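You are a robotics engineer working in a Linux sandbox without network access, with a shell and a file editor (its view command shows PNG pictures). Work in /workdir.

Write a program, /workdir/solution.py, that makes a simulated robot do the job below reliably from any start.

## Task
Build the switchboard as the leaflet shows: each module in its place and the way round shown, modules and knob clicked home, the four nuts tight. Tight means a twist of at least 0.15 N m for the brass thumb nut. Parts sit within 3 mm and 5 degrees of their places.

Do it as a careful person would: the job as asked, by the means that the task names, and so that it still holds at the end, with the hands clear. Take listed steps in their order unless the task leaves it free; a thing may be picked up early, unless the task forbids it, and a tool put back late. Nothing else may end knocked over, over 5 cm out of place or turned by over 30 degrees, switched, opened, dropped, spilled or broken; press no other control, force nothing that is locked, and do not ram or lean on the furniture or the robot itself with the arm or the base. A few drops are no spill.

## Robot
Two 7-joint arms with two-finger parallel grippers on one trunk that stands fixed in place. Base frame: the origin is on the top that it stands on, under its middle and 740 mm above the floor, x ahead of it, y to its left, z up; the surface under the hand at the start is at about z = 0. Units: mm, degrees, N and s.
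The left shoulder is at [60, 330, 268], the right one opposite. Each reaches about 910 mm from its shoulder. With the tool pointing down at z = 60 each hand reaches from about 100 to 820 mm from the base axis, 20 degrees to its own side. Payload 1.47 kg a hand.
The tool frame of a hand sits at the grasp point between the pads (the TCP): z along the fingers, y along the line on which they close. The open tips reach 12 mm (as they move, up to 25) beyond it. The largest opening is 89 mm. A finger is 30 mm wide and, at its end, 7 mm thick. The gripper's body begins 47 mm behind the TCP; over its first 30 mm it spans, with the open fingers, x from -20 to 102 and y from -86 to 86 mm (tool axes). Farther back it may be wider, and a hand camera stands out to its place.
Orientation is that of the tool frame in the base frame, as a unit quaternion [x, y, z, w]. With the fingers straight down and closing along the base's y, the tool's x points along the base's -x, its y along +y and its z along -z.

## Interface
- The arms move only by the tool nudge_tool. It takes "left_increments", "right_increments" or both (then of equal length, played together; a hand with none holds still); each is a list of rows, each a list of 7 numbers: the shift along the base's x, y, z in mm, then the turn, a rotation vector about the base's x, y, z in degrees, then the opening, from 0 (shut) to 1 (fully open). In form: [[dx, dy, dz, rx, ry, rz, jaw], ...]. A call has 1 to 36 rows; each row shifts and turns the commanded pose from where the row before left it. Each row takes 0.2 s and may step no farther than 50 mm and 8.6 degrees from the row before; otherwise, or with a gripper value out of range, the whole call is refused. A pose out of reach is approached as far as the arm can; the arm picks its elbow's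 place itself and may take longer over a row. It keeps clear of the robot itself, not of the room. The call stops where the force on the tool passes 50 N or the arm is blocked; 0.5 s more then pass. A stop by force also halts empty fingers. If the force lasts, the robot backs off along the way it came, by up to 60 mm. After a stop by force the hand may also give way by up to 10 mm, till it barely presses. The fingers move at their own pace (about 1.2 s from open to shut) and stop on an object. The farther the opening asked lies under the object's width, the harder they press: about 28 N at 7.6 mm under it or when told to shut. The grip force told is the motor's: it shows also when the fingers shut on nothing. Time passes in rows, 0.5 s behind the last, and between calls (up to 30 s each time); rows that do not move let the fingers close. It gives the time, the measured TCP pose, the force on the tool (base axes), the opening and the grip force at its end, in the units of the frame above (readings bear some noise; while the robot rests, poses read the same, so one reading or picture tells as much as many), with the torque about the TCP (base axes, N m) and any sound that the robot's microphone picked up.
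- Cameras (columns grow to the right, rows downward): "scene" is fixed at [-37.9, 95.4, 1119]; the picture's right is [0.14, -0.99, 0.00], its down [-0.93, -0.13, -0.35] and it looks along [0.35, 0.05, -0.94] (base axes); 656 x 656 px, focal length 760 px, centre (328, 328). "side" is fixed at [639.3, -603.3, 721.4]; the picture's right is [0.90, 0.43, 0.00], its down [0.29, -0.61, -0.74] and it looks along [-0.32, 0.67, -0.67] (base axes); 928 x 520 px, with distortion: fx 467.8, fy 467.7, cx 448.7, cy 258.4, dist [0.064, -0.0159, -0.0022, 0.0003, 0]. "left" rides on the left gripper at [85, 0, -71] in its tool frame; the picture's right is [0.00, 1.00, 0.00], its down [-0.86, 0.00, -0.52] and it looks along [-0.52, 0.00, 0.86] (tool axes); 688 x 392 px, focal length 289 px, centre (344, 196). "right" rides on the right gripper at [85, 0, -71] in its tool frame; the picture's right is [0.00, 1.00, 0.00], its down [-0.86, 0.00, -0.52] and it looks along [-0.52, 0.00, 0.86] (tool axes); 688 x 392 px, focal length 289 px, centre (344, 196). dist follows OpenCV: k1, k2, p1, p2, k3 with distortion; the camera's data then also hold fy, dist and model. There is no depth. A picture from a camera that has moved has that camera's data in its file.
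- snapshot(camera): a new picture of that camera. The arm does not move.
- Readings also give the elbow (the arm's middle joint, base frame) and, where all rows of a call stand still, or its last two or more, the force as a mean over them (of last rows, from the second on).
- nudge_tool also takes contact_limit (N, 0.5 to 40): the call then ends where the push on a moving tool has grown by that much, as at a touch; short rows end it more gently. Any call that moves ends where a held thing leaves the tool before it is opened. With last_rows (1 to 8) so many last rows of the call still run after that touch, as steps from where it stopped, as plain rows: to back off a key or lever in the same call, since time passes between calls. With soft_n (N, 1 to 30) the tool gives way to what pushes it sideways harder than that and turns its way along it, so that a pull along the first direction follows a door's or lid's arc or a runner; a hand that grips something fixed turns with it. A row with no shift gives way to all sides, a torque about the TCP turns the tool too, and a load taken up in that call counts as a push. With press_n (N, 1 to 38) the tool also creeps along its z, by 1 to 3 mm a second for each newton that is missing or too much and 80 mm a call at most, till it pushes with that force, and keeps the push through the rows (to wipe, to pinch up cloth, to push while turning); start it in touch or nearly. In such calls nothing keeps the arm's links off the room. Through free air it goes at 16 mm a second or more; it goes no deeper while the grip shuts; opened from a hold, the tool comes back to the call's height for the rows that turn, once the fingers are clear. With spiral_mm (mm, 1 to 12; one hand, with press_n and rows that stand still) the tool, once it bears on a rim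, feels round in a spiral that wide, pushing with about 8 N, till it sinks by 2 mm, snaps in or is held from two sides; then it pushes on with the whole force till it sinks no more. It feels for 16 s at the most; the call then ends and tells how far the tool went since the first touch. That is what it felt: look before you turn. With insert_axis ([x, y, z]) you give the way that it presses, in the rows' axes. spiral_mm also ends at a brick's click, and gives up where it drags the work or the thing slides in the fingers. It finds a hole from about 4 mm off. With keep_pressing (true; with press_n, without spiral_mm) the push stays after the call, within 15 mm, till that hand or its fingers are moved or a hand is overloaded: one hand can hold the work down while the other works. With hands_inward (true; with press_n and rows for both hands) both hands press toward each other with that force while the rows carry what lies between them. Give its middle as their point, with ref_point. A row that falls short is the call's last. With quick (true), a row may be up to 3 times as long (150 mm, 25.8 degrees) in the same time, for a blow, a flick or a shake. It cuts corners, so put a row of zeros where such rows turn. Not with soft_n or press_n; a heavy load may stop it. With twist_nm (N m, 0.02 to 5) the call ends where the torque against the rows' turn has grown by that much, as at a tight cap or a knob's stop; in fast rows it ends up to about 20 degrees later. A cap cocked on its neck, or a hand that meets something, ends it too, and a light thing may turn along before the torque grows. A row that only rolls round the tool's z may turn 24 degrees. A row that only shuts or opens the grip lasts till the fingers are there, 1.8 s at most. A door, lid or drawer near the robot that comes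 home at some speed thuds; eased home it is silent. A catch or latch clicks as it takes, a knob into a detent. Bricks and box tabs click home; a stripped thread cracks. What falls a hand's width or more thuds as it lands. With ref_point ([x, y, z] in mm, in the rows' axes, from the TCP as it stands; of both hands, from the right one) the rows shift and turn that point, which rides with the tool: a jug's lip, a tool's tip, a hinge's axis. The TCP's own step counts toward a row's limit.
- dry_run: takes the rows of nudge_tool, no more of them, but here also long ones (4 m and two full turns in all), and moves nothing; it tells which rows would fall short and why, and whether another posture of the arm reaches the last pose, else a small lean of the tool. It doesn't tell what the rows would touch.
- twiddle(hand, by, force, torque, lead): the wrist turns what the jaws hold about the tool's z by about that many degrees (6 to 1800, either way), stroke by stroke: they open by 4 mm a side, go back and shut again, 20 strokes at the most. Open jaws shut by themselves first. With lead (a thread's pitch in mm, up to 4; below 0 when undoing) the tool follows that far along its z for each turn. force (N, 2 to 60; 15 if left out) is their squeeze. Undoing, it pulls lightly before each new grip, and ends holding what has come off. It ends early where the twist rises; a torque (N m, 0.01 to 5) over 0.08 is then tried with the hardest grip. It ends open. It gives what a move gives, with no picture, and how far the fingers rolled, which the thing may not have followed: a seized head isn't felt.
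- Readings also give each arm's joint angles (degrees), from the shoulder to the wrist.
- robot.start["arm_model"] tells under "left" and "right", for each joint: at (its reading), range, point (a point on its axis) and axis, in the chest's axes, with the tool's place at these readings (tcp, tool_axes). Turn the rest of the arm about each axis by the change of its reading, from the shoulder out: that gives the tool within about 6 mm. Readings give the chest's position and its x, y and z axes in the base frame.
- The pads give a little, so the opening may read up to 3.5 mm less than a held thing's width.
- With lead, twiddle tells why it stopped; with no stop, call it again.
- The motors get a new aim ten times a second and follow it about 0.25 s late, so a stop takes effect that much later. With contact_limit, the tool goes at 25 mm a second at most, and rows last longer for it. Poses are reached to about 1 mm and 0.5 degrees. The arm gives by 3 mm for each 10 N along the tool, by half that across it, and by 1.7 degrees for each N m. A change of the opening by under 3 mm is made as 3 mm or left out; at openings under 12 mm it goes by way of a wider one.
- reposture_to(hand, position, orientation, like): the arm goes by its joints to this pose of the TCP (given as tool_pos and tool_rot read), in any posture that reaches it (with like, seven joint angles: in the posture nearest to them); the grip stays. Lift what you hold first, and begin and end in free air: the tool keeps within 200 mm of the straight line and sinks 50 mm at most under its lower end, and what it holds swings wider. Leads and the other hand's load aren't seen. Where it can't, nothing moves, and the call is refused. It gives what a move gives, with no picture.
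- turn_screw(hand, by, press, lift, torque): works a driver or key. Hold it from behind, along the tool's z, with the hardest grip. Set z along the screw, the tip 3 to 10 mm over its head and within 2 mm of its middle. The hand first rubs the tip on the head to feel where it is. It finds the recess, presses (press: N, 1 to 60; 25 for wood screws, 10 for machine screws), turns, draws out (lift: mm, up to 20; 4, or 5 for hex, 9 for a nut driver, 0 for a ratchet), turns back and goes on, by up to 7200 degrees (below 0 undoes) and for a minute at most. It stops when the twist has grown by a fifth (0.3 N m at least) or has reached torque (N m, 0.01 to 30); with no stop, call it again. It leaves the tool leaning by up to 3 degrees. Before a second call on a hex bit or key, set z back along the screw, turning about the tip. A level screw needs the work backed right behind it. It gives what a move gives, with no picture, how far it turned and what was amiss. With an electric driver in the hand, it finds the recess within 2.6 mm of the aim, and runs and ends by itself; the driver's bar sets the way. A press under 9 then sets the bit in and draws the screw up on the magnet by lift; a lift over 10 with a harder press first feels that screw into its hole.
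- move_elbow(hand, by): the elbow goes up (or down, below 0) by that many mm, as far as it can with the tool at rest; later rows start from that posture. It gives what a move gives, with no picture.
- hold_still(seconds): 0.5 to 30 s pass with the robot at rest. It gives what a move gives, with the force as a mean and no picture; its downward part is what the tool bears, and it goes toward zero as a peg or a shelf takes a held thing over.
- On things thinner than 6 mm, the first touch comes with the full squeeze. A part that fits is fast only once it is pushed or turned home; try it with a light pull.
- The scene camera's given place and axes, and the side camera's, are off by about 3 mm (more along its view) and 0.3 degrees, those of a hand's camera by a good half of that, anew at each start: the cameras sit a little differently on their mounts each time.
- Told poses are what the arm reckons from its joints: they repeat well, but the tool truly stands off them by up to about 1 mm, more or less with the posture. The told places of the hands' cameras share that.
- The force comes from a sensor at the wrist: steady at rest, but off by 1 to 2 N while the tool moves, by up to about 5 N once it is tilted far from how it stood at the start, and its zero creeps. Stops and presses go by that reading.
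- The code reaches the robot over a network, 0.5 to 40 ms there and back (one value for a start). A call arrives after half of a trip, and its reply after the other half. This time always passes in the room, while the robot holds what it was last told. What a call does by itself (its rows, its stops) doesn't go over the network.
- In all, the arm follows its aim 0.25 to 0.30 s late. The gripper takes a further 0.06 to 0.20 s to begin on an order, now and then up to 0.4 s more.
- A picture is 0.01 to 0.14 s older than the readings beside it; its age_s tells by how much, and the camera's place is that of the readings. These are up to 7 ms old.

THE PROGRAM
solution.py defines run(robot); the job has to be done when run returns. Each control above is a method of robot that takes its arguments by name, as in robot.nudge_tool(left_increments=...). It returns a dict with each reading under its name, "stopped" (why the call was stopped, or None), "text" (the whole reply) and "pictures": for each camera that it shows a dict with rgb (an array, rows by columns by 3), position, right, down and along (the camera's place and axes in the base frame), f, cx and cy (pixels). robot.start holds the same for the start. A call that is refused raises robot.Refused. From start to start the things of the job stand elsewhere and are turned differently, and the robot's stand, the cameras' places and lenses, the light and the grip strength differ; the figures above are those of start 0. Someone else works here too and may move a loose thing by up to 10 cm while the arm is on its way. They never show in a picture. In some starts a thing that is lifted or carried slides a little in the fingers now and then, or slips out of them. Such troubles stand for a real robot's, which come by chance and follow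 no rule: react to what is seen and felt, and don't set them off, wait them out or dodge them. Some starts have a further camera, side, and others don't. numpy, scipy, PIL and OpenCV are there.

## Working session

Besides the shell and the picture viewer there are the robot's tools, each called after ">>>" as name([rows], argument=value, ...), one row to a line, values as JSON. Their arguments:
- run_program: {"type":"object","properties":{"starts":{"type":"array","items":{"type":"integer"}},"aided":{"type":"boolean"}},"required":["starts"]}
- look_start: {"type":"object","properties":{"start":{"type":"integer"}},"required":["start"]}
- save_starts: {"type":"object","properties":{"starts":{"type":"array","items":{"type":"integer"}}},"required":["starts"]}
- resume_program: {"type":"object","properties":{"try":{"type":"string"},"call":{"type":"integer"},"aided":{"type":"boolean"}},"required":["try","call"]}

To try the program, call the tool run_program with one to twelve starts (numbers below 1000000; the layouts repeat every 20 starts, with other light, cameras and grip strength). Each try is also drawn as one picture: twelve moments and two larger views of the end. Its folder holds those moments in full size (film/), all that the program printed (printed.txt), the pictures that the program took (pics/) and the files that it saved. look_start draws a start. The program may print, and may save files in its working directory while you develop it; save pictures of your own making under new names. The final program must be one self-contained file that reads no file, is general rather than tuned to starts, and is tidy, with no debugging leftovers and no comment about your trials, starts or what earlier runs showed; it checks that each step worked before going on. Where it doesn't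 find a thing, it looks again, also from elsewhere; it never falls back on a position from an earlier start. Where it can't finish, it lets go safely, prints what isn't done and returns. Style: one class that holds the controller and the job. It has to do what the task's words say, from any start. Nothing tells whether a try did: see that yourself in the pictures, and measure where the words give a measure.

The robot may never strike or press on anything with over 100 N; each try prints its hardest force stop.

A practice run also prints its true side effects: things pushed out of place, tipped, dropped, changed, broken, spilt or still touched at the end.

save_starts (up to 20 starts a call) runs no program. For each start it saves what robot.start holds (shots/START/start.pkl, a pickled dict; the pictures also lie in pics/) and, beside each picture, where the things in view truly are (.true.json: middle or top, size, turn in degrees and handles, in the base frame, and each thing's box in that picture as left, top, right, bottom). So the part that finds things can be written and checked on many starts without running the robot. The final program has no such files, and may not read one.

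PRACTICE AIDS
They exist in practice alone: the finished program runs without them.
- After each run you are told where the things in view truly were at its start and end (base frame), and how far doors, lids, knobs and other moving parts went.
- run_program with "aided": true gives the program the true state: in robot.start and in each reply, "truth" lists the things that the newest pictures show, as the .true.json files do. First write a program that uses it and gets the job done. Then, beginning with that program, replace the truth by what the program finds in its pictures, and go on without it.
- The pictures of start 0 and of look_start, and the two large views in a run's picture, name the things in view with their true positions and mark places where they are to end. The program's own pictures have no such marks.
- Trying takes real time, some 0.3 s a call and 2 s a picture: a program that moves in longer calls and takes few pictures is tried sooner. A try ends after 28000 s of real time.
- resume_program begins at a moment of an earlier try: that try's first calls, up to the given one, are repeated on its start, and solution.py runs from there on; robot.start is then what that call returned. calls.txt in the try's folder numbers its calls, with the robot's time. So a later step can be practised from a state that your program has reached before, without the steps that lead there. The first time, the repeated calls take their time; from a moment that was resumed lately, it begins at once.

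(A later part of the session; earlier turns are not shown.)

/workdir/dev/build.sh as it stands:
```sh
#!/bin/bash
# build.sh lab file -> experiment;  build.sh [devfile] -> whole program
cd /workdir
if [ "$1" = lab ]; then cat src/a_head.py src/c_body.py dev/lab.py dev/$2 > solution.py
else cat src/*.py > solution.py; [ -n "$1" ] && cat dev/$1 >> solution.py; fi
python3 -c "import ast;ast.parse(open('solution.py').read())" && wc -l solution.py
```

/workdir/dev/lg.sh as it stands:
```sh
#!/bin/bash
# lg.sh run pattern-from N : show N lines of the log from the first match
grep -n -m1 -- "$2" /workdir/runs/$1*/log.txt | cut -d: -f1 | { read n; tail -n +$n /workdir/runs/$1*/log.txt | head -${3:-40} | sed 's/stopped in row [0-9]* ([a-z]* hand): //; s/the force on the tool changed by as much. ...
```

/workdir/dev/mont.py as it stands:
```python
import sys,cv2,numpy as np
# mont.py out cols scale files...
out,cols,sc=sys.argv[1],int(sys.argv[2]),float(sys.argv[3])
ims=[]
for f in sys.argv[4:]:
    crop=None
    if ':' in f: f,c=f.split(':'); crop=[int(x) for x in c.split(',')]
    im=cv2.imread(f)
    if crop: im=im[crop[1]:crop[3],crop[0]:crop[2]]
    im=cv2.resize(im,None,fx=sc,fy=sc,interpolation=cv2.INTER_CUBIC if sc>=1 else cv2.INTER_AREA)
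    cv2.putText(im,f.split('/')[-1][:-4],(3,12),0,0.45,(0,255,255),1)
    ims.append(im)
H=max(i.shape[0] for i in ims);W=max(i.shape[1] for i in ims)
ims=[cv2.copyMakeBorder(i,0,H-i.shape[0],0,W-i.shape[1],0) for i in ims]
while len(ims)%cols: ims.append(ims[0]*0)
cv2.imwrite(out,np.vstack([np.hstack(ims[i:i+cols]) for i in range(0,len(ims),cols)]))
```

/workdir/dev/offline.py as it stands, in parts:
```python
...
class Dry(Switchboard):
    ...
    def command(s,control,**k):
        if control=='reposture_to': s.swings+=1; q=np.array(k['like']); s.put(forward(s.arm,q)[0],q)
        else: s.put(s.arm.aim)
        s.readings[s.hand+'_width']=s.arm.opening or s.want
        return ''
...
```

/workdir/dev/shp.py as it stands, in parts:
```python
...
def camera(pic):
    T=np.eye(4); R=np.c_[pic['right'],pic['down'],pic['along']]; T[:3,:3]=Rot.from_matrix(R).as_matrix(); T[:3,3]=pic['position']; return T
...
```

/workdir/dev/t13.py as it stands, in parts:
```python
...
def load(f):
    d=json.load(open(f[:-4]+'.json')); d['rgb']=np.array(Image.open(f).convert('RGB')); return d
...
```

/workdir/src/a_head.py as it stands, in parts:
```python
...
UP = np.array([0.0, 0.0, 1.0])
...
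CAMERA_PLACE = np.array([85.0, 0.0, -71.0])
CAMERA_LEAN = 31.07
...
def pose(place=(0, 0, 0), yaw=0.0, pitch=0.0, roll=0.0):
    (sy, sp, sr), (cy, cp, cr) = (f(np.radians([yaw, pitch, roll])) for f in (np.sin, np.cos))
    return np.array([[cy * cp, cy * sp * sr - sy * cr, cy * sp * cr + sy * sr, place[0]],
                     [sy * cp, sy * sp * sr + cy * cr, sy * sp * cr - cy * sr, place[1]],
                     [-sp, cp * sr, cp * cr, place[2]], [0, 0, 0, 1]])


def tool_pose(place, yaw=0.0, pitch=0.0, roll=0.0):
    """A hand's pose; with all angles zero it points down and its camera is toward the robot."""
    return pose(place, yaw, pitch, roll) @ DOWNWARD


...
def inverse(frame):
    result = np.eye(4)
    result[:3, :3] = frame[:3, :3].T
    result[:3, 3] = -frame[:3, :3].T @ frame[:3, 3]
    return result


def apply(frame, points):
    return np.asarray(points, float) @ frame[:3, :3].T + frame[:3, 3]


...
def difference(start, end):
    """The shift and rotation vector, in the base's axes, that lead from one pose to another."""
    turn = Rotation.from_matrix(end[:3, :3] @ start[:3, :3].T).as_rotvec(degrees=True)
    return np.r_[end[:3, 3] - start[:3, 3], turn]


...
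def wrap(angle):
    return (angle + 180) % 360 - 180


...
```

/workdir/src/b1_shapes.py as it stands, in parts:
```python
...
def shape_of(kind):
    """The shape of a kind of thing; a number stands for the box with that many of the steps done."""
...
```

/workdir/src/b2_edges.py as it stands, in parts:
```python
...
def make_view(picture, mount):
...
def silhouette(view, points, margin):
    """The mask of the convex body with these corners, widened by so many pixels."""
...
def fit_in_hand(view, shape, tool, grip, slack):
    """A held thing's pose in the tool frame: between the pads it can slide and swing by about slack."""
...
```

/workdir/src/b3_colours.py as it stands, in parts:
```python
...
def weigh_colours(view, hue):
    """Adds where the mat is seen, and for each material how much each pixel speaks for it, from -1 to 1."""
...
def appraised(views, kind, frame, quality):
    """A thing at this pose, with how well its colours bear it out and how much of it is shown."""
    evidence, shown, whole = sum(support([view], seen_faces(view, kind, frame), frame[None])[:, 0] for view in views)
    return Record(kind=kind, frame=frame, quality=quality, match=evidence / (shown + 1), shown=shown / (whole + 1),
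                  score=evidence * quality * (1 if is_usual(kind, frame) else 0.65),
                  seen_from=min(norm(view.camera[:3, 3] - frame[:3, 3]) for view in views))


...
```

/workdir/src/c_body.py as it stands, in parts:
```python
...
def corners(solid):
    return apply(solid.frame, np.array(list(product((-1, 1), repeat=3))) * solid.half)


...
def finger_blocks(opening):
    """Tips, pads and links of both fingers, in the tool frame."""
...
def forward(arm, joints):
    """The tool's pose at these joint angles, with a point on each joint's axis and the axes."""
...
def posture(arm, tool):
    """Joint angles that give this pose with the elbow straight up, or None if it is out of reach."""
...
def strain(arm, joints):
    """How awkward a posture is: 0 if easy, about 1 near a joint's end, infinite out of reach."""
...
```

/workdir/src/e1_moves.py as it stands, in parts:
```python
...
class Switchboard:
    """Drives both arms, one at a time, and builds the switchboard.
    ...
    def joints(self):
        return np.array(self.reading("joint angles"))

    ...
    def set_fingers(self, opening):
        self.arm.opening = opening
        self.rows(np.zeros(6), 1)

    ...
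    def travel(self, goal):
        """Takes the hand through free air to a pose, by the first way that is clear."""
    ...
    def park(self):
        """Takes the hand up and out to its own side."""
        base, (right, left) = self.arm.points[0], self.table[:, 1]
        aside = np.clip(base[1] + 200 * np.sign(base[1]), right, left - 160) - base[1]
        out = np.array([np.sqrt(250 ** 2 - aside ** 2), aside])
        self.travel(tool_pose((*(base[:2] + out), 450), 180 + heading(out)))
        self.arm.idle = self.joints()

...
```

```bash
cd /workdir; dev/lg.sh 019_start16 'STEP 5 lamp' 150 170
```

```text
STEP 5 lamp after call 190 cpu 37
  move left cost 2.51 put from 437 -91 30 155 -24 0 to 411 -83 31 -120 60 0
  #191 295s nudge l 237.5 147.3 134.9 -95.5 -0.6 0.3 F -0.4 0.0 -0.2 T 0.00 -0.04 0.00 w 57.5 g 0.0
  #192 298s repos l 436.6 -91.4 109.3 155.0 -23.7 -0.1 F 0.0 0.2 0.1 T -0.02 0.00 0.02 w 57.5 g 0.0
  #193 snapshot
    cover at 236.2 -114.3 14.0 66.3 -0.0 0.0 q 0.85 m 0.80 from 326 err 1.2 0.7 -0.5 yaw -179.7 tilt 0
    lamp at 411.3 -78.4 9.0 154.4 -83.7 0.0 q 0.73 m 0.71 from 191 err 0.7 0.7 -0.3 yaw 0.4 tilt 83
  #194 299s nudge l 437.5 -90.8 70.4 154.5 -23.7 0.0 F -0.1 0.1 0.0 T -0.01 -0.02 0.01 w 57.5 g 0.1
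  #195 302s nudge l 437.3 -90.6 29.0 154.5 -23.8 -0.1 F -0.3 0.2 0.2 T -0.02 -0.03 0.02 w 57.5 g 0.0 {'contact_limit': 6}
  #196 304s nudge l 437.4 -90.7 29.2 154.5 -23.7 0.0 F -0.2 0.2 0.4 T 0.00 -0.04 0.02 w 44.8 g 26.8
  #197 305s nudge l 436.9 -91.2 109.4 154.5 -23.7 0.0 F -0.4 0.2 -0.1 T -0.01 -0.05 0.01 w 44.8 g 26.0
  #198 309s repos l 410.6 -83.4 110.8 -120.0 60.0 0.3 F 0.1 -0.1 0.2 T -0.04 0.08 0.09 w 44.8 g 26.9
  #199 snapshot
    grip -0.5 0.5 1.5 -0.2 0.7 0.0 part z -18.4 0.5 32.0 err 0.3 0.1 -1.1 yaw -0.4 tilt 1
  #200 310s nudge l 410.3 -83.6 111.9 -120.0 59.5 -0.3 F 0.0 -0.2 0.3 T -0.04 0.08 0.09 w 44.8 g 26.9
  #201 311s nudge l 410.4 -83.9 61.8 -119.9 59.5 -0.1 F -0.1 -0.2 0.3 T -0.04 0.09 0.08 w 44.8 g 27.0
  #202 314s nudge l 410.6 -84.0 30.6 -120.0 59.5 -0.3 F -0.4 0.2 2.1 T 0.01 0.10 0.09 w 44.8 g 27.1 {'contact_limit': 3}
  #203 314s nudge l 410.6 -84.0 30.6 -120.2 59.6 -0.4 F 0.2 0.1 2.4 T 0.00 0.09 0.08 w 44.8 g 27.0
  #204 315s nudge l 410.6 -84.0 30.6 -120.2 59.6 -0.4 F -0.1 -0.2 0.6 T -0.05 0.08 0.09 w 58.0 g 0.0
  #205 317s nudge l 410.9 -84.1 110.2 -120.3 59.5 -0.4 F -0.1 0.0 0.4 T -0.04 0.07 0.08 w 58.0 g 0.1
STEP 5 lamp after call 205 cpu 38
  move left cost 1.35 fit from 420 -68 44 -120 -0 0 to 321 241 72 -96 -0 0
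  #206 318s repos l 419.8 -67.9 124.5 -120.1 0.1 0.1 F 0.1 0.3 0.0 T -0.04 0.02 0.00 w 58.0 g 0.0
  #207 snapshot
    cover at 235.9 -114.2 14.0 66.5 -0.0 0.0 q 0.82 m 0.94 from 317 err 0.9 0.8 -0.5 yaw -179.5 tilt 0
    rocker at 520.9 -76.2 9.0 -14.7 -83.7 0.0 q 0.77 m 0.86 from 215 err 0.6 0.9 -0.3 yaw 0.3 tilt 83
    lamp at 419.8 -68.2 0.0 -120.0 -0.0 0.0 q 0.62 m 0.91 from 217 err 0.8 0.8 -0.0 yaw -0.0 tilt 0
  #208 320s nudge l 420.0 -68.4 84.0 -120.1 0.1 -0.1 F 0.1 0.2 -0.1 T -0.03 0.02 0.01 w 58.0 g 0.0
  #209 322s nudge l 419.7 -67.8 43.5 -120.1 0.1 -0.1 F -0.2 0.0 -0.1 T 0.00 -0.01 0.01 w 58.0 g 0.1 {'contact_limit': 6}
  #210 324s nudge l 419.8 -68.1 44.7 -120.0 0.1 -0.1 F -0.2 -0.1 0.0 T 0.00 -0.02 0.00 w 44.8 g 27.6
  #211 326s nudge l 419.2 -67.9 124.2 -120.0 0.1 -0.2 F -0.3 -0.1 -0.2 T 0.02 -0.04 0.00 w 44.8 g 26.9
  #212 328s repos l 320.5 240.8 124.2 -95.7 0.0 0.2 F -0.1 0.0 -0.2 T 0.00 -0.01 0.00 w 44.8 g 27.3
  #213 snapshot
    5 at 278.4 187.9 0.0 -95.6 -0.0 0.0 q 0.61 m 0.85 from 247 err 0.4 -0.1 -0.8 yaw -0.6 tilt 0
    rocker at 456.2 290.7 9.0 65.2 -83.7 0.0 q 0.73 m 0.80 from 231 err 0.6 0.3 -0.3 yaw 0.2 tilt 83
    grip -2.7 0.7 1.8 -0.1 0.4 0.1 part z -2.7 0.7 46.2 err -0.0 -1.0 -2.0 yaw 0.3 tilt 0
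  #214 329s nudge l 320.6 243.2 126.1 -95.8 -0.3 -0.1 F -0.2 0.1 -0.1 T -0.01 -0.03 0.00 w 44.8 g 27.2
  #215 332s nudge l 320.2 242.8 84.2 -95.7 -0.3 -0.3 F -0.5 -1.2 -3.1 T -0.04 -0.03 0.01 w 44.8 g 27.1 {'contact_limit': 3.5} TOUCH
  #216 333s nudge l 320.4 242.8 83.7 -95.7 -0.3 -0.1 F 0.2 -0.2 -2.2 T -0.04 -0.02 0.02 w 44.8 g 27.0
  #217 334s nudge l 320.5 242.7 83.7 -95.7 -0.3 -0.3 F -1.6 0.7 2.6 T -0.02 0.06 0.01 w 44.8 g 26.8
  #218 335s nudge l 321.0 242.6 83.3 -95.7 -0.3 -0.3 F -2.2 0.7 4.4 T 0.00 0.06 0.01 w 44.8 g 27.0
  #219 336s nudge l 321.1 242.7 82.4 -95.8 -0.4 -0.2 F -1.8 -1.4 3.6 T -0.08 0.01 0.01 w 44.8 g 27.7
  #220 336s nudge l 320.9 242.8 81.3 -95.8 -0.3 0.0 F -0.4 -0.5 3.1 T -0.01 0.00 0.01 w 44.8 g 27.3
  #221 337s nudge l 320.5 243.1 81.1 -95.8 -0.6 0.1 F 0.7 -2.8 -2.6 T -0.12 -0.08 0.00 w 44.8 g 26.9
  #222 338s nudge l 321.3 243.2 82.7 -95.8 -0.6 0.1 F -0.2 0.2 -0.2 T -0.03 -0.02 0.00 w 54.0 g 0.2
  #223 339s nudge l 320.0 243.6 106.6 -95.8 -0.5 0.2 F 0.0 0.1 -0.1 T -0.01 0.00 0.00 w 54.0 g 0.1
  #224 340s nudge l 320.0 243.5 106.5 -95.8 -0.6 0.1 F -0.1 0.0 0.0 T 0.01 -0.01 0.00 w 22.0 g 0.2
  #225 341s nudge l 320.3 240.9 101.1 -95.8 -0.6 0.1 F -0.3 -0.1 -0.1 T 0.01 -0.03 0.00 w 22.0 g 0.1
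  #226 343s nudge l 321.0 240.7 88.4 -95.8 -0.6 0.1 F -0.1 0.2 0.1 T -0.02 -0.01 0.00 w 22.0 g 0.0 {'contact_limit': 3} TOUCH
  #227 344s nudge l 321.1 240.7 87.7 -95.8 -0.6 0.1 F -0.2 0.1 -0.1 T -0.01 -0.02 0.00 w 22.0 g 0.1
  #228 344s nudge l 321.1 240.7 87.1 -95.8 -0.5 0.2 F -0.1 0.2 1.1 T -0.02 -0.04 0.00 w 22.0 g 0.0
  #229 345s nudge l 321.2 240.6 87.0 -95.8 -0.6 0.1 F -2.0 0.7 5.5 T 0.02 0.05 -0.01 w 22.0 g 0.1
  #230 346s nudge l 321.3 240.8 86.9 -95.8 -0.6 0.1 F -2.6 -1.3 7.1 T -0.07 0.08 0.00 w 22.0 g 0.4
  #231 347s nudge l 321.3 240.7 86.6 -95.8 -0.6 0.2 F -1.3 -0.1 8.0 T -0.02 0.04 0.01 w 22.0 g 0.2
  #232 348s nudge l 321.3 240.7 86.1 -95.8 -0.6 0.3 F -2.7 0.5 11.9 T 0.02 0.07 -0.01 w 22.4 g 0.7
  #233 348s nudge l 321.6 240.5 84.9 -95.8 -0.5 0.2 F -3.3 0.7 14.0 T 0.02 0.11 0.00 w 22.4 g 1.9
  #234 350s nudge l 321.6 240.6 81.0 -95.8 -0.6 0.4 F -1.0 0.3 10.4 T 0.00 0.06 0.00 w 22.4 g 0.0   snap
  #235 350s nudge l 320.1 241.3 89.0 -95.8 -0.6 0.3 F -0.1 0.0 -0.2 T -0.01 -0.02 0.00 w 22.0 g 0.1
  #236 352s nudge l 320.6 240.9 135.6 -95.8 -0.6 0.4 F -0.1 0.0 -0.2 T 0.00 -0.02 0.00 w 22.0 g 0.1
STEP 6 breaker after call 236 cpu 39
  move left cost 5.28 put from 293 358 30 108 22 0 to 339 393 30 -60 22 0
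  #237 355s nudge l 320.4 241.1 135.7 -95.8 -0.6 0.3 F -0.1 0.1 -0.2 T -0.02 0.00 -0.01 w 58.0 g 0.0
  #238 360s repos l 292.3 358.3 109.3 108.1 22.4 0.1 F -0.1 -0.1 -0.4 T -0.02 -0.01 -0.01 w 58.0 g 0.1
  #239 snapshot
    6 at 278.8 189.2 0.0 -95.5 -0.0 0.0 q 0.59 m 0.82 from 244 err 0.8 1.2 -0.8 yaw -0.5 tilt 0
    breaker at 286.9 375.2 9.0 107.9 -83.7 0.0 q 0.68 m 0.69 from 213 err 0.3 0.6 -0.1 yaw -0.1 tilt 83
  #240 362s nudge l 291.7 358.1 69.1 108.1 22.4 0.3 F -0.1 0.0 -0.2 T -0.02 0.00 -0.02 w 58.0 g 0.2
  #241 364s nudge l 292.7 358.7 29.3 108.1 22.3 0.1 F 0.0 0.2 -0.3 T -0.05 0.01 -0.02 w 58.0 g 0.1 {'contact_limit': 6}
  #242 366s nudge l 292.5 358.5 29.3 108.1 22.3 0.1 F -0.1 0.1 0.1 T -0.04 0.01 -0.02 w 44.8 g 27.4
  #243 368s nudge l 291.4 359.0 109.5 108.1 22.4 0.1 F 0.1 0.0 -0.5 T -0.03 0.02 -0.03 w 44.8 g 27.2
  #244 reposture_to REFUSED it found no way there; nothing moved
  #245 reposture_to REFUSED it found no way there; nothing moved
  #246 369s repos l 291.3 359.2 149.5 108.0 22.3 0.2 F -0.1 0.1 -0.6 T -0.05 -0.01 -0.02 w 44.8 g 27.5
  #247 reposture_to REFUSED it found no way there; nothing moved
  #248 reposture_to REFUSED it found no way there; nothing moved
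  #249 370s repos l 308.0 361.4 149.5 108.1 22.4 0.1 F -0.1 0.1 -0.6 T -0.05 -0.01 -0.02 w 44.8 g 27.7
  #250 reposture_to REFUSED it found no way there; nothing moved
  #251 373s repos l 314.7 376.1 149.9 -169.6 -0.1 -0.0 F -0.3 0.0 -0.4 T 0.01 -0.04 0.00 w 44.8 g 27.4
  #252 376s repos l 339.0 393.1 150.2 -60.2 22.2 0.1 F -0.2 0.1 -0.3 T 0.01 -0.03 0.01 w 44.8 g 27.2
  #253 377s repos l 338.8 393.0 109.4 -60.2 22.2 0.1 F -0.4 0.2 0.0 T -0.02 -0.07 0.01 w 44.8 g 27.3
  #254 snapshot
    6 at 278.7 188.8 0.0 -95.4 -0.0 0.0 q 0.50 m 0.60 from 328 err 0.7 0.8 -0.8 yaw -0.4 tilt 0
    grip -0.2 0.6 0.3 -0.0 -0.1 -0.2 part z -24.4 0.6 12.9 err 0.4 -0.0 -0.9 yaw -0.7 tilt 83
  #255 378s nudge l 339.0 393.1 109.7 -60.2 22.2 0.1 F -0.4 0.2 -0.1 T -0.02 -0.05 0.02 w 44.8 g 27.0
  #256 380s nudge l 338.9 393.0 60.0 -60.2 22.3 -0.2 F -0.3 0.4 0.0 T -0.05 -0.05 0.02 w 44.8 g 27.5
  #257 382s nudge l 338.9 392.7 29.5 -60.2 22.3 -0.1 F -0.1 0.2 0.6 T -0.05 -0.06 0.02 w 44.8 g 27.6 {'contact_limit': 3}
  #258 382s nudge l 338.6 392.7 29.5 -60.2 22.3 -0.1 F -0.1 0.3 0.3 T -0.04 -0.05 0.02 w 44.8 g 27.5
  #259 384s nudge l 338.6 392.7 29.4 -60.2 22.3 -0.1 F -0.3 0.4 0.2 T -0.06 -0.05 0.02 w 58.0 g 0.1
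  #260 385s nudge l 339.1 392.5 109.8 -60.2 22.3 -0.1 F -0.3 0.3 -0.1 T -0.03 -0.03 0.01 w 58.0 g 0.1
STEP 6 breaker after call 260 cpu 43
  move left cost 3.07 put from 334 403 30 -60 -24 0 to 460 489 31 90 60 0
  #261 388s repos l 333.9 402.6 109.3 -60.1 -23.6 0.0 F -0.2 -0.1 -0.5 T -0.03 -0.03 0.00 w 58.0 g 0.1
  #262 snapshot
    breaker at 348.5 378.1 9.0 -60.1 -83.7 0.0 q 0.75 m 0.89 from 192 err 0.8 0.2 -0.1 yaw -0.1 tilt 83
  #263 389s nudge l 333.8 403.3 69.1 -60.1 -23.6 -0.1 F -0.2 -0.2 -0.2 T 0.00 -0.02 0.00 w 58.0 g 0.1
  #264 391s nudge l 334.5 403.1 29.8 -60.1 -23.6 0.0 F 0.0 -0.1 -0.5 T -0.03 0.00 -0.02 w 58.0 g 0.1 {'contact_limit': 6}
  #265 393s nudge l 334.3 403.0 29.8 -60.1 -23.6 0.0 F 0.0 0.1 -0.1 T -0.06 0.01 -0.02 w 44.8 g 26.4
  #266 395s nudge l 333.8 403.2 109.9 -60.1 -23.6 0.0 F 0.0 -0.3 -0.7 T 0.01 0.00 -0.01 w 44.8 g 27.2
  #267 reposture_to REFUSED it found no way there; nothing moved
  #268 400s repos l 460.0 489.5 149.9 89.6 59.9 -0.4 F 0.2 -0.1 -0.6 T -0.10 0.03 -0.07 w 44.8 g 26.9
  #269 401s repos l 460.1 489.4 110.2 89.8 60.0 -0.2 F 0.0 -0.3 -0.7 T -0.10 0.03 -0.05 w 44.8 g 27.0
  #270 snapshot
    grip -0.9 -0.6 0.6 -0.1 0.7 0.0 part z -18.8 -0.6 31.0 err 0.7 0.2 -2.1 yaw -0.1 tilt 1
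  #271 402s nudge l 458.8 489.0 111.3 90.1 59.4 0.1 F 0.4 -0.1 -0.7 T -0.10 0.05 -0.10 w 44.8 g 27.3
  #272 403s nudge l 459.9 488.7 61.7 89.9 59.6 -0.1 F 0.1 -0.3 -0.8 T -0.10 0.04 -0.05 w 44.8 g 26.2
  #273 405s nudge l 459.5 489.0 30.5 90.1 59.4 0.1 F 0.6 0.1 1.6 T -0.14 0.08 -0.07 w 44.8 g 27.2 {'contact_limit': 3}
  #274 406s nudge l 459.4 489.0 30.5 90.0 59.5 0.0 F 0.5 -0.1 0.5 T -0.10 0.05 -0.06 w 44.8 g 27.0
  #275 407s nudge l 459.4 489.0 30.5 90.0 59.5 0.0 F 0.3 -0.2 -0.4 T -0.10 0.05 -0.08 w 58.0 g 0.0
  #276 409s nudge l 459.4 488.9 110.6 90.2 59.4 0.2 F 0.0 -0.1 -0.4 T -0.10 0.02 -0.05 w 58.0 g 0.1
STEP 6 breaker after call 276 cpu 44
  move left cost 1.40 fit from 460 472 44 90 -0 0 to 323 264 72 -95 -0 0
  #277 411s repos l 459.8 471.4 124.4 89.8 0.0 0.2 F -0.2 0.1 -0.3 T -0.01 -0.02 0.00 w 58.0 g 0.1
  #278 snapshot
    nut at 565.8 503.8 0.0 4.1 -0.0 0.0 q 0.81 m 0.67 from 254 no truth
    breaker at 459.5 472.4 0.0 90.0 -0.0 0.0 q 0.64 m 0.69 from 216 err 0.5 0.4 -0.5 yaw 0.0 tilt 0
  #279 412s nudge l 459.2 472.3 84.1 89.9 0.0 0.2 F 0.0 0.3 -0.2 T -0.03 0.01 0.00 w 58.0 g 0.1
  #280 414s nudge l 459.2 472.3 45.0 89.9 0.0 0.2 F -0.1 0.0 -0.1 T 0.00 -0.01 0.00 w 58.0 g 0.0 {'contact_limit': 6}
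  #281 416s nudge l 459.3 472.3 45.1 89.9 0.0 0.2 F -0.1 0.1 0.2 T 0.00 -0.02 0.00 w 44.8 g 28.1
  #282 418s nudge l 459.1 472.1 124.9 89.9 0.0 0.2 F -0.1 0.2 -0.5 T -0.02 -0.01 -0.01 w 44.8 g 27.5
  #283 423s repos l 323.1 263.6 123.8 -95.6 -0.2 0.0 F -0.2 0.0 -0.3 T 0.01 -0.02 0.00 w 44.8 g 27.9
  #284 snapshot
    grip 0.0 0.0 0.0 0.0 0.0 0.0 part z 0.0 0.0 44.4 err 0.1 -0.5 0.9 yaw 0.4 tilt 0
SETBACK RuntimeError("the breaker doesn't sit in the fingers as it should")
  #285 424s nudge l 323.4 263.7 135.5 -95.7 -0.1 -0.1 F -0.1 0.2 -0.6 T -0.02 -0.01 0.00 w 44.8 g 27.1
  #286 428s repos l 459.6 472.9 124.0 90.2 0.2 0.0 F -0.2 0.0 -0.3 T 0.00 -0.03 0.00 w 44.8 g 27.4
  #287 430s nudge l 459.2 472.5 74.2 90.2 0.1 -0.1 F -0.4 0.2 -0.1 T -0.02 -0.05 0.00 w 44.8 g 27.5
  #288 432s nudge l 459.5 472.9 45.1 90.2 0.2 0.0 F -0.2 0.0 0.7 T 0.00 0.01 0.00 w 44.8 g 27.5 {'contact_limit': 3} TOUCH
  #289 433s nudge l 459.5 472.9 45.1 90.2 0.2 0.0 F -0.2 0.1 0.4 T -0.01 0.00 0.00 w 44.8 g 27.4
  #290 434s nudge l 459.5 472.9 45.1 90.2 0.2 0.0 F -0.2 0.0 -0.1 T 0.00 -0.02 0.00 w 58.0 g 0.0
  #291 436s nudge l 459.0 472.5 125.5 90.2 0.1 -0.1 F -0.1 0.2 0.0 T -0.02 -0.01 -0.01 w 58.0 g 0.1
STEP 6 breaker after call 291 cpu 44
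  move left cost 1.40 fit from 460 472 44 90 -0 0 to 323 264 72 -95 -0 0
  #292 436s nudge l 459.7 471.6 123.9 89.6 0.2 -0.0 F -0.2 0.1 0.2 T -0.01 -0.02 -0.01 w 58.0 g 0.0
  #293 snapshot
    breaker at 459.9 472.8 0.0 90.0 -0.0 0.0 q 0.64 m 0.72 from 216 err -0.1 0.8 -0.5 yaw -0.0 tilt 0
  #294 438s nudge l 459.5 472.5 84.1 89.7 0.1 0.1 F -0.2 -0.1 -0.1 T 0.03 -0.02 0.00 w 58.0 g 0.0
  #295 440s nudge l 459.8 472.7 44.5 89.7 0.2 -0.0 F -0.3 0.1 0.1 T 0.00 -0.04 0.00 w 58.0 g 0.1 {'contact_limit': 6}
  #296 442s nudge l 459.8 472.7 44.4 89.7 0.2 -0.0 F -0.3 0.1 0.3 T -0.01 -0.04 0.00 w 44.8 g 26.9
  #297 443s nudge l 459.5 472.4 124.7 89.7 0.2 -0.0 F -0.3 0.2 -0.3 T -0.02 -0.04 -0.01 w 44.8 g 27.1
  #298 448s repos l 322.4 263.5 123.9 -95.6 -0.1 0.1 F 0.0 0.0 -0.4 T 0.00 0.00 0.00 w 44.8 g 27.4
  #299 snapshot
    grip 0.0 0.0 -0.0 0.0 0.0 0.0 part z 0.0 0.0 44.4 err -0.6 -0.5 -0.0 yaw -0.6 tilt 0
SETBACK RuntimeError("the breaker doesn't sit in the fingers as it should")
  #300 449s nudge l 322.0 263.6 134.8 -95.6 -0.2 0.2 F -0.2 0.1 -0.4 T -0.01 -0.03 -0.01 w 44.8 g 27.5
  #301 454s repos l 459.7 473.4 124.5 90.2 0.0 -0.2 F -0.2 0.1 -0.2 T 0.00 -0.03 -0.01 w 44.8 g 27.8
  #302 455s nudge l 459.2 472.8 74.1 90.2 0.0 -0.2 F -0.2 0.1 -0.3 T -0.01 -0.04 0.00 w 44.8 g 26.8
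  #303 458s nudge l 459.7 473.0 44.6 90.2 0.0 -0.2 F -0.3 0.1 0.4 T 0.01 -0.05 -0.01 w 44.8 g 27.9 {'contact_limit': 3} TOUCH
  #304 458s nudge l 459.7 473.0 44.6 90.2 0.0 -0.2 F -0.3 0.0 0.1 T 0.02 -0.04 -0.01 w 44.8 g 27.2
  #305 460s nudge l 459.7 473.0 44.5 90.2 0.0 -0.2 F -0.3 0.1 -0.2 T 0.00 -0.04 0.00 w 58.0 g 0.0
  #306 461s nudge l 459.4 473.0 124.3 90.2 0.0 -0.2 F -0.3 0.2 -0.2 T -0.01 -0.04 -0.01 w 58.0 g 0.0
```

```bash
cd /workdir; tail -32 runs/019_start4/log.txt | head -16 | cut -c1-170;  tail -45 runs/019_start9/log.txt | head -30| cut -c1-170
```

```text
  #10 17s repos l 305.1 376.7 450.0 -169.2 -0.0 0.1 F 0.0 -0.1 0.2 T 0.02 0.00 0.00 w 88.8 g 0.1    
  #11 19s repos r 453.9 -486.7 194.8 -179.9 31.0 -0.2 F 0.5 0.3 -0.1 T -0.04 0.07 -0.01 w 88.8 g 0.0    
  #12 snapshot
  #13 21s repos r 361.7 -486.6 212.9 -179.8 12.3 0.1 F 0.7 0.2 -0.1 T -0.03 0.08 0.00 w 88.8 g 0.0    
  #14 snapshot
  #15 23s repos r 361.9 -144.8 212.7 -180.0 12.0 0.1 F 0.7 -0.1 0.0 T -0.02 0.10 -0.01 w 88.8 g 0.1    
  #16 snapshot
  #17 25s repos r 454.4 -145.1 195.7 -179.9 31.2 -0.1 F 0.3 0.3 0.1 T -0.05 0.05 -0.01 w 88.8 g 0.1    
  #18 snapshot
  #19 32s repos r 281.1 213.4 170.7 137.9 0.1 -0.1 F 0.6 0.5 0.1 T -0.08 0.08 0.00 w 88.8 g 0.0    
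  #20 snapshot
Traceback (most recent call last):
  File "solution.py", line 1619, in run
    try: s.build()
         ~~~~~~~^^
  File "solution.py", line 1531, in build
  #60 reposture_to REFUSED it found no way there; nothing moved
Traceback (most recent call last):
  File "solution.py", line 1619, in run
    try: s.build()
         ~~~~~~~^^
  File "solution.py", line 1531, in build
    self.survey()
```

```bash
cd /workdir; ls runs/019_start16/pics | head -80 | tr '\n' ' '; cat dev/t13.py | head -30; grep -n "snapshot" runs/019_start16/log.txt | awk '{print NR": "$2}' | tr '\n' ' '; head -40 runs/019_start9/log.txt | tail -22 | cut -c1-150
```

```text
000_left.json 000_left.png 000_right.json 000_right.png 000_scene.json 000_scene.png 000_side.json 000_side.png 004_left.json 004_left.png 006_left.json 006_left.png 008_left.json 008_left.png 011_left.json 011_left.png 015_right.json 015_right.png 017_right.json 017_right.png 019_right.json 019_right.png 022_right.json 022_right.png 025_right.json 025_right.png 027_right.json 027_right.png 030_right.json 030_right.png 035_left.json 035_left.png 038_left.json 038_left.png 040_left.json 040_left.png 045_left.json 045_left.png 053_left.json 053_left.png 071_right.json 071_right.png 079_right.json 079_right.png 107_right.json 107_right.png 114_right.json 114_right.png 140_left.json 140_left.png 147_left.json 147_left.png 159_right.json 159_right.png 165_right.json 165_right.png 194_left.json 194_left.png 203_left.json 203_left.png 225_left.json 225_left.png 232_left.json 232_left.png 240_left.json 240_left.png 247_left.json 247_left.png 275_left.json 275_left.png 291_left.json 291_left.png 299_left.json 299_left.png 308_left.json 308_left.png 316_left.json 316_left.png 323_left.json 323_left.png from sol import *
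import json
from PIL import Image
def load(f):
    d=json.load(open(f[:-4]+'.json')); d['rgb']=np.array(Image.open(f).convert('RGB')); return d
if __name__=='__main__':
    hue=mat_colour(make_view(load('/workdir/runs/018_start3/pics/000_left.png'),np.eye(4))) if os.path.exists('/workdir/runs/018_start3/pics/000_left.json') else None
    v=make_view(load('/workdir/runs/018_start3/pics/187_left.png'),small_move([0,0,0,0,0,0])); f=colour_features(v)
    for (x,y) in [(383,240),(393,235),(450,250),(440,250),(450,124),(500,230)]: print(v.rgb[y,x],f[y,x]-[*hue,f[200,400,2]])
    T=pose((347,1,28),-137.9,0,180)
    for p in [(652,343),(671,357)]: print(apply(inverse(T),on_level(v,np.array([p]),28)))
    im=v.rgb[290:390,600:688].astype(np.uint8); cv2.imwrite('/workdir/pics/a.png',cv2.resize(im[:,:,::-1],None,fx=6,fy=6,interpolation=cv2.INTER_CUBIC))
1: #3 2: #5 3: #7 4: #9 5: #12 6: #14 7: #16 8: #18 9: #20 10: #22 11: #24 12: #28 13: #30 14: #32 15: #36 16: #42 17: #57 18: #63 19: #87 20: #93 21: #116 22: #122 23: #132 24: #138 25: #164 26: #172 27: #193 28: #199 29: #207 30: #213 31: #239 32: #254 33: #262 34: #270 35: #278 36: #284 37: #293 38: #299 39: #308 40: #314 41: #323 42: #329 43: #338 44: #344 45: #353 46: #359 47: #368 48: #374 49: #383 50: #389 51: #398 52: #404 53: #413 54: #419 55: #428 56: #434 57: #443 58: #449   #19 snapshot
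  #20 30s repos r 325.2 -275.3 169.5 81.5 -0.1 0.1 F 0.0 -0.1 0.0 T 0.02 0.00 0.01 w 88.8 g 0.1    
  #21 snapshot
  #22 33s repos r 325.4 -275.3 169.6 -168.2 -0.0 0.0 F -0.1 0.3 0.0 T -0.04 -0.02 0.00 w 88.8 g 0.0    
  #23 snapshot
  #24 36s repos r 325.2 -275.4 169.9 -58.6 0.1 0.1 F 0.0 0.1 0.2 T -0.02 0.00 0.00 w 88.8 g 0.1    
  #25 snapshot
  #26 39s repos r 209.4 -530.4 450.0 126.9 0.1 0.1 F 0.3 0.2 -0.2 T -0.04 0.04 0.01 w 88.8 g 0.0    
  #27 42s repos l 515.5 178.7 377.3 106.7 -0.1 -0.2 F 0.1 0.2 -0.2 T -0.04 0.02 -0.01 w 88.8 g 0.0    
  #28 reposture_to REFUSED it found no way there; nothing moved
  #29 reposture_to REFUSED it found no way there; nothing moved
  #30 44s repos l 266.3 471.3 449.2 -145.9 -0.0 0.0 F 0.0 -0.1 0.1 T 0.00 0.01 -0.01 w 88.8 g 0.1    
  #31 46s repos l 516.4 178.9 377.3 106.7 -0.2 -0.0 F 0.2 0.2 0.0 T -0.04 0.03 -0.01 w 88.8 g 0.1    
  #32 reposture_to REFUSED it found no way there; nothing moved
  #33 48s repos l 267.5 469.8 449.6 -146.3 0.2 0.3 F 0.3 0.0 -0.3 T -0.01 0.03 -0.02 w 88.8 g 0.1    
  #34 51s repos l 515.9 178.6 377.3 106.8 -0.0 0.2 F 0.1 0.0 -0.1 T -0.01 0.01 -0.01 w 88.8 g 0.1    
  #35 reposture_to REFUSED it found no way there; nothing moved
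  #36 53s repos l 266.1 471.7 449.4 -145.8 0.4 0.2 F 0.0 0.0 -0.3 T 0.01 -0.01 -0.01 w 88.8 g 0.0    
  #37 55s repos l 489.5 188.1 360.0 106.7 -0.2 -0.0 F 0.2 -0.1 -0.5 T 0.01 0.03 0.00 w 88.8 g 0.1    
  #38 reposture_to REFUSED it found no way there; nothing moved
  #39 58s repos l 266.8 469.5 449.1 -146.2 0.0 -0.1 F -0.2 0.1 -0.3 T -0.02 -0.04 -0.01 w 88.8 g 0.1    
  #40 60s repos l 271.8 91.5 150.1 131.8 -0.1 -0.2 F 0.5 0.1 -0.3 T -0.02 0.09 -0.01 w 88.8 g 0.1    
```

```bash
cd /workdir; ls runs/019_start16/pics | tail -50 | grep png | tr '\n' ' '; python3 dev/mont.py pics/a.png 2 1 runs/019_start16/pics/316_left.png runs/019_start16/pics/323_left.png runs/019_start16/pics/240_left.png runs/019_start16/pics/247_left.png; cat runs/019_start16/calls.txt | sed -n '280,286p' | cut -c1-200
```

```text
308_left.png 316_left.png 323_left.png 332_left.png 339_left.png 348_left.png 355_left.png 364_left.png 371_left.png 380_left.png 386_left.png 396_left.png 402_left.png 412_left.png 418_left.png 428_left.png 434_left.png 443_left.png 450_left.png 459_left.png 465_left.png 475_left.png 481_left.png 490_left.png 497_left.png 280 428.5 s reposture_to
281 429.5 s nudge_tool
282 432.1 s nudge_tool
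283 432.9 s nudge_tool
284 434.1 s nudge_tool
285 435.5 s nudge_tool
286 436.4 s nudge_tool
```

View /workdir/pics/a.png

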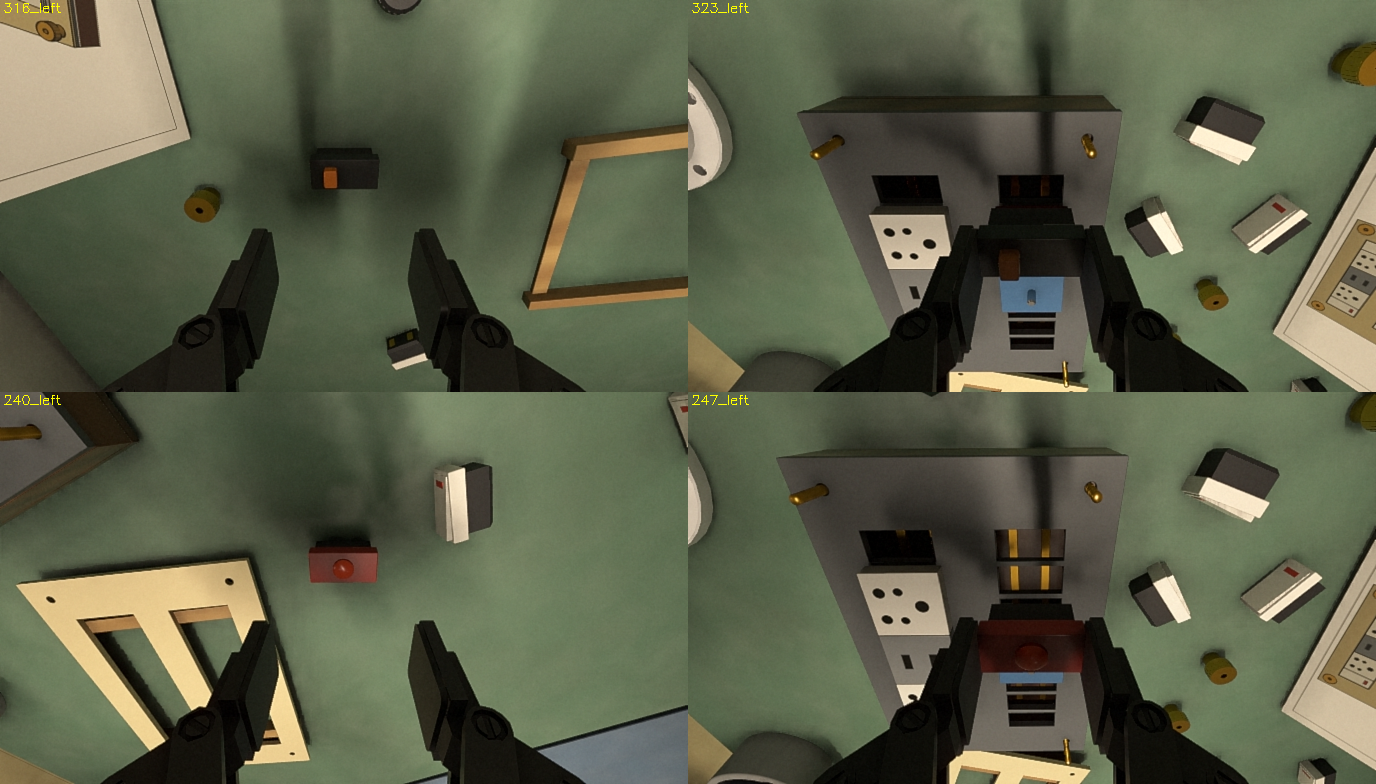

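```bash
cd /workdir; cat > dev/e14.py <<'EOF'


import pickle
def run(robot):
    s=Switchboard(robot); rng=np.random.default_rng(1)
    s.hand,s.arm='left',s.arms['left']; s.park(); s.hand,s.arm='right',s.arms['right']
    out=open('log.txt','w'); print('idle',s.arms['left'].idle,file=out)
    s.set_fingers(36)
    base=np.array([60,330,0.])
    s.travel(tool_pose((330,100,150),90))
    for ang in (-100,-80,-60,-40,-20,0,20):
      for z,dy in ((70,0),(70,180),(70,90),(150,180)):
        d=np.array([np.cos(np.radians(ang)),np.sin(np.radians(ang)),0])
        T=tool_pose(base+d*260+UP*z,ang+180+dy)
        q=posture(s.arm,T)
        if q is None: continue
        dq=wrap(q[6]-s.joints()[6])
        st=difference(s.arm.aim,T); rows=[[*(st/6),.4]]*6+[[*(-d*7),0,0,0,.4]]*28
        r=robot.dry_run(right_increments=[[float(v) for v in x] for x in rows])
        print(ang,z,dy,r['text'][:420].replace('\n',' | '),file=out)
    s.travel(tool_pose((400,-330,200),180))
    data=[]
    for i in range(260):
        b=rng.uniform(-60,60); r=rng.uniform(215,470); p=np.array([60+r*np.cos(np.radians(b)),-330+r*np.sin(np.radians(b)),rng.choice([125,125,150,200])])
        T=tool_pose(p,rng.uniform(0,360),rng.choice([0,0,22,-24,60])); q=posture(s.arm,T)
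        if strain(s.arm,q)==np.inf or p[0]>480: continue
        q0=s.joints()
        if min(forward(s.arm,x)[0][2,3] for x in np.linspace(q0,q,12))<95: continue
        try:
            rep=s.command('reposture_to',hand='right',position=T[:3,3].tolist(),like=q.tolist(),orientation=Rotation.from_matrix(T[:3,:3]).as_quat().tolist()); res='ok' if not rep else rep
        except robot.Refused as e: res=str(e)
        data.append((q0,q,res,s.joints()))
    pickle.dump((s.arms,data),open('data.pkl','wb'))
    print(len(data),sum(d[2]!='ok' for d in data))
EOF
dev/build.sh e14.py
cat > dev/t15.py <<'EOF'
from t13 import *
st=pickle.load(open('/workdir/runs/019_start16/state_291.pkl','rb')); arm=st['arms']['left']
for n,kind in [(n,'breaker') for n in (308,323,339,355,371,386,402)]+[(247,'lamp'),(203,'socket'),(147,'socket')]:
    try: pic=load(f'/workdir/runs/019_start16/pics/{n:03d}_left.png')
    except Exception as e: print(n,e); continue
    v=make_view(pic,arm.mount); told=v.camera@inverse(arm.mount)
    cam=pose(CAMERA_PLACE); cam[:3,:3]=np.c_[[0,1,0],[-np.cos(np.radians(CAMERA_LEAN)),0,-np.sin(np.radians(CAMERA_LEAN))],[-np.sin(np.radians(CAMERA_LEAN)),0,np.cos(np.radians(CAMERA_LEAN))]]
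    tool=told@inverse(cam)
    for b in finger_blocks(45): v.usable[silhouette(v,apply(tool,corners(b)),3)]=0
    weigh_colours(v,arm.hue)
    best=None
    for yaw in (0,180):
      g0=inverse(tool_pose(UP*44.4,yaw))
      for slack in (.3,2.5,7):
        g,q=fit_in_hand(v,shape_of(kind),tool,g0,slack); a=appraised([v],kind,tool@g,q)
        print(n,kind,yaw,slack,difference(g0,g),f'q {q:.2f} m {a.match:.2f}')
EOF
cd dev; python3 t15.py
```

```text
1584 solution.py
308 breaker 0 0.3 [ 0.06 -0.48  0.    0.16  0.15 -0.1 ] q 0.26 m 0.09
308 breaker 0 2.5 [ 0.99 -0.57  1.58  0.04  4.72 -0.04] q 0.30 m 0.06
308 breaker 0 7 [ 0.91 -0.61  1.72  0.04  4.83 -0.02] q 0.30 m 0.06
308 breaker 180 0.3 [ 0.03 -0.02  0.02 -0.01  0.08 -0.  ] q 0.18 m 0.06
308 breaker 180 2.5 [ 2.55 -0.11  0.46 -0.06  6.39  0.02] q 0.23 m -0.00
308 breaker 180 7 [ 3.58  0.02 -0.24 -0.02  7.52 -0.01] q 0.23 m -0.01
323 breaker 0 0.3 [ 0.34  0.06  0.53  0.05  0.04 -0.24] q 0.47 m 0.18
323 breaker 0 2.5 [-0.53  0.04  2.04 -0.03  0.63 -0.3 ] q 0.56 m 0.19
323 breaker 0 7 [-0.58  0.04  2.13 -0.    0.67 -0.28] q 0.56 m 0.19
323 breaker 180 0.3 [ 0.35  0.11  0.45  0.22  0.04 -0.21] q 0.33 m 0.04
323 breaker 180 2.5 [-0.57  0.03  2.07  0.1   0.55 -0.14] q 0.41 m 0.06
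323 breaker 180 7 [-0.62  0.03  2.15  0.09  0.57 -0.14] q 0.41 m 0.06
339 breaker 0 0.3 [-0.03  0.07  0.3   0.03 -0.08 -0.06] q 0.52 m 0.23
339 breaker 0 2.5 [-0.92  0.06  1.84 -0.14  0.53 -0.11] q 0.61 m 0.24
339 breaker 0 7 [-1.02  0.04  2.   -0.15  0.61 -0.1 ] q 0.61 m 0.24
339 breaker 180 0.3 [-0.    0.08  0.23  0.13 -0.06 -0.07] q 0.37 m 0.10
339 breaker 180 2.5 [-0.89  0.08  1.78  0.01  0.46 -0.03] q 0.42 m 0.10
339 breaker 180 7 [-0.98  0.08  1.91 -0.    0.51 -0.03] q 0.43 m 0.11
355 breaker 0 0.3 [-0.03  0.12  0.33 -0.04 -0.09 -0.01] q 0.53 m 0.23
355 breaker 0 2.5 [-0.78  0.11  1.57 -0.16  0.34 -0.09] q 0.60 m 0.24
355 breaker 0 7 [-0.83  0.11  1.64 -0.17  0.37 -0.1 ] q 0.60 m 0.24
355 breaker 180 0.3 [-0.01  0.12  0.25  0.04 -0.08  0.01] q 0.37 m 0.10
355 breaker 180 2.5 [-0.8   0.11  1.58  0.    0.3   0.02] q 0.43 m 0.09
355 breaker 180 7 [-0.85  0.11  1.65 -0.01  0.32  0.01] q 0.43 m 0.09
371 breaker 0 0.3 [ 0.32  0.19  0.43 -0.11  0.29  0.1 ] q 0.49 m 0.17
371 breaker 0 2.5 [-0.48  0.11  1.94 -0.18  1.16  0.08] q 0.59 m 0.20
371 breaker 0 7 [-0.52  0.11  2.   -0.18  1.18  0.09] q 0.59 m 0.20
371 breaker 180 0.3 [ 0.3   0.16  0.33 -0.05  0.28  0.1 ] q 0.34 m 0.05
371 breaker 180 2.5 [-0.43  0.1   1.88 -0.04  1.23  0.1 ] q 0.42 m 0.07
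371 breaker 180 7 [-0.49  0.1   1.98 -0.04  1.3   0.09] q 0.42 m 0.08
386 breaker 0 0.3 [ 0.35  0.09  0.45 -0.07  0.25 -0.07] q 0.50 m 0.17
386 breaker 0 2.5 [-0.35  0.08  1.83 -0.15  1.1  -0.14] q 0.59 m 0.18
386 breaker 0 7 [-0.4   0.07  1.91 -0.13  1.16 -0.13] q 0.59 m 0.18
386 breaker 180 0.3 [ 0.36  0.1   0.38  0.03  0.27 -0.02] q 0.35 m 0.04
386 breaker 180 2.5 [-0.33  0.07  1.77  0.06  1.09 -0.04] q 0.42 m 0.04
386 breaker 180 7 [-0.38  0.07  1.87  0.06  1.16 -0.04] q 0.42 m 0.05
402 breaker 0 0.3 [-0.04  0.09  0.3  -0.08 -0.13 -0.13] q 0.51 m 0.23
402 breaker 0 2.5 [-0.83  0.07  1.66 -0.07  0.39 -0.18] q 0.58 m 0.23
402 breaker 0 7 [-0.89  0.05  1.75 -0.07  0.44 -0.19] q 0.58 m 0.23
402 breaker 180 0.3 [-0.02  0.06  0.23  0.08 -0.1  -0.06] q 0.37 m 0.09
402 breaker 180 2.5 [-0.8   0.07  1.57  0.06  0.29 -0.05] q 0.42 m 0.10
402 breaker 180 7 [-0.91  0.07  1.74  0.06  0.36 -0.05] q 0.42 m 0.10
247 lamp 0 0.3 [-1.04  0.21 -0.48 -0.1  -0.22  0.09] q 0.42 m 0.81
247 lamp 0 2.5 [-2.71  0.1   2.05  0.04  0.52  0.03] q 0.56 m 0.82
247 lamp 0 7 [ 4.45 -1.17 -2.95  0.13  7.94 -0.07] q 0.55 m 0.82
247 lamp 180 0.3 [-1.04  0.21 -0.48 -0.1  -0.22  0.09] q 0.42 m 0.81
247 lamp 180 2.5 [-2.71  0.1   2.05  0.04  0.52  0.03] q 0.56 m 0.82
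247 lamp 180 7 [ 4.45 -1.17 -2.95  0.13  7.94 -0.07] q 0.55 m 0.82
203 socket 0 0.3 [-0.05  0.22 -0.11  0.24  0.35 -0.09] q 0.73 m 0.65
203 socket 0 2.5 [-0.01  0.22  0.07  0.18  0.83 -0.03] q 0.74 m 0.65
203 socket 0 7 [-0.01  0.22  0.08  0.18  0.85 -0.02] q 0.75 m 0.65
203 socket 180 0.3 [-0.33  0.12  0.27 -0.05 -0.26 -0.05] q 0.44 m 0.60
203 socket 180 2.5 [-1.03  0.16  1.14 -0.03 -0.71 -0.04] q 0.49 m 0.60
203 socket 180 7 [-1.07  0.17  1.18 -0.03 -0.74 -0.05] q 0.49 m 0.60
147 socket 0 0.3 [-0.53  0.24 -0.42  0.22  0.3   0.12] q 0.79 m 0.65
147 socket 0 2.5 [-0.71  0.16  0.04  0.32  0.6   0.14] q 0.80 m 0.65
147 socket 0 7 [-0.73  0.16  0.08  0.32  0.62  0.15] q 0.80 m 0.65
147 socket 180 0.3 [-0.6   0.18  0.01  0.04  0.47  0.06] q 0.50 m 0.60
147 socket 180 2.5 [-1.04  0.15  0.65  0.08  0.62  0.17] q 0.55 m 0.59
147 socket 180 7 [-1.05  0.15  0.67  0.08  0.62  0.17] q 0.55 m 0.59
```

>>> run_program(starts=[0])

```text
start 0: the program ran to its end; ended at 794 s after 245 calls; force stops 0; side effects: none; picture: runs/020_start0/film.png
truly, at the start (base frame, mm): wooden back box middle [269.0, 241.0, 33.0], turned -86.0 degrees; module grid middle [284.0, 526.0, 17.0], turned -95.0 degrees; cover plate middle [245.0, -85.0, 17.0], turned -109.0 degrees; rocker switch module middle [437.0, 503.0, 11.0], turned 84.0 degrees; five-pin socket module middle [426.0, 401.0, 14.0], turned 101.0 degrees; trip breaker module middle [431.0, 566.0, 11.0], turned -67.0 degrees; rocker switch module middle [499.0, 390.0, 11.0], turned 60.0 degrees; five-pin socket module middle [511.0, 509.0, 14.0], turned -101.0 degrees; rocker switch module middle [428.0, 643.0, 11.0], turned -146.0 degrees; rocker switch module middle [461.0, 284.0, 11.0], turned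 -127.0 degrees; fan regulator module middle [590.0, -103.0, 19.0], turned -49.0 degrees; pilot lamp module middle [536.0, -204.0, 11.0], turned -99.0 degrees; rocker switch module middle [428.0, -121.0, 11.0], turned 82.0 degrees; charging socket module middle [419.0, -215.0, 14.0], turned 113.0 degrees; rocker switch module middle [536.0, -289.0, 11.0], turned -98.0 degrees; regulator knob middle [449.0, -4.0, 8.0], turned -150.0 degrees
truly, at the end (base frame, mm): wooden back box middle [269.0, 241.0, 33.0], turned -86.0 degrees; module grid middle [284.0, 526.0, 17.0], turned -95.0 degrees; cover plate middle [245.0, -85.0, 17.0], turned -109.0 degrees; rocker switch module middle [437.0, 503.0, 11.0], turned 84.0 degrees; five-pin socket module middle [426.0, 401.0, 14.0], turned 101.0 degrees; trip breaker module middle [431.0, 566.0, 11.0], turned -67.0 degrees; rocker switch module middle [499.0, 390.0, 11.0], turned 60.0 degrees; five-pin socket module middle [511.0, 509.0, 14.0], turned -101.0 degrees; rocker switch module middle [428.0, 643.0, 11.0], turned -146.0 degrees; rocker switch module middle [461.0, 284.0, 11.0], turned -127.0 degrees; fan regulator module middle [590.0, -103.0, 19.0], turned -49.0 degrees; pilot lamp module middle [536.0, -204.0, 11.0], turned -99.0 degrees; rocker switch module middle [428.0, -121.0, 11.0], turned 82.0 degrees; charging socket module middle [419.0, -215.0, 14.0], turned 113.0 degrees; rocker switch module middle [536.0, -289.0, 11.0], turned -98.0 degrees; regulator knob middle [449.0, -4.0, 8.0], turned -150.0 degrees
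217 2
```

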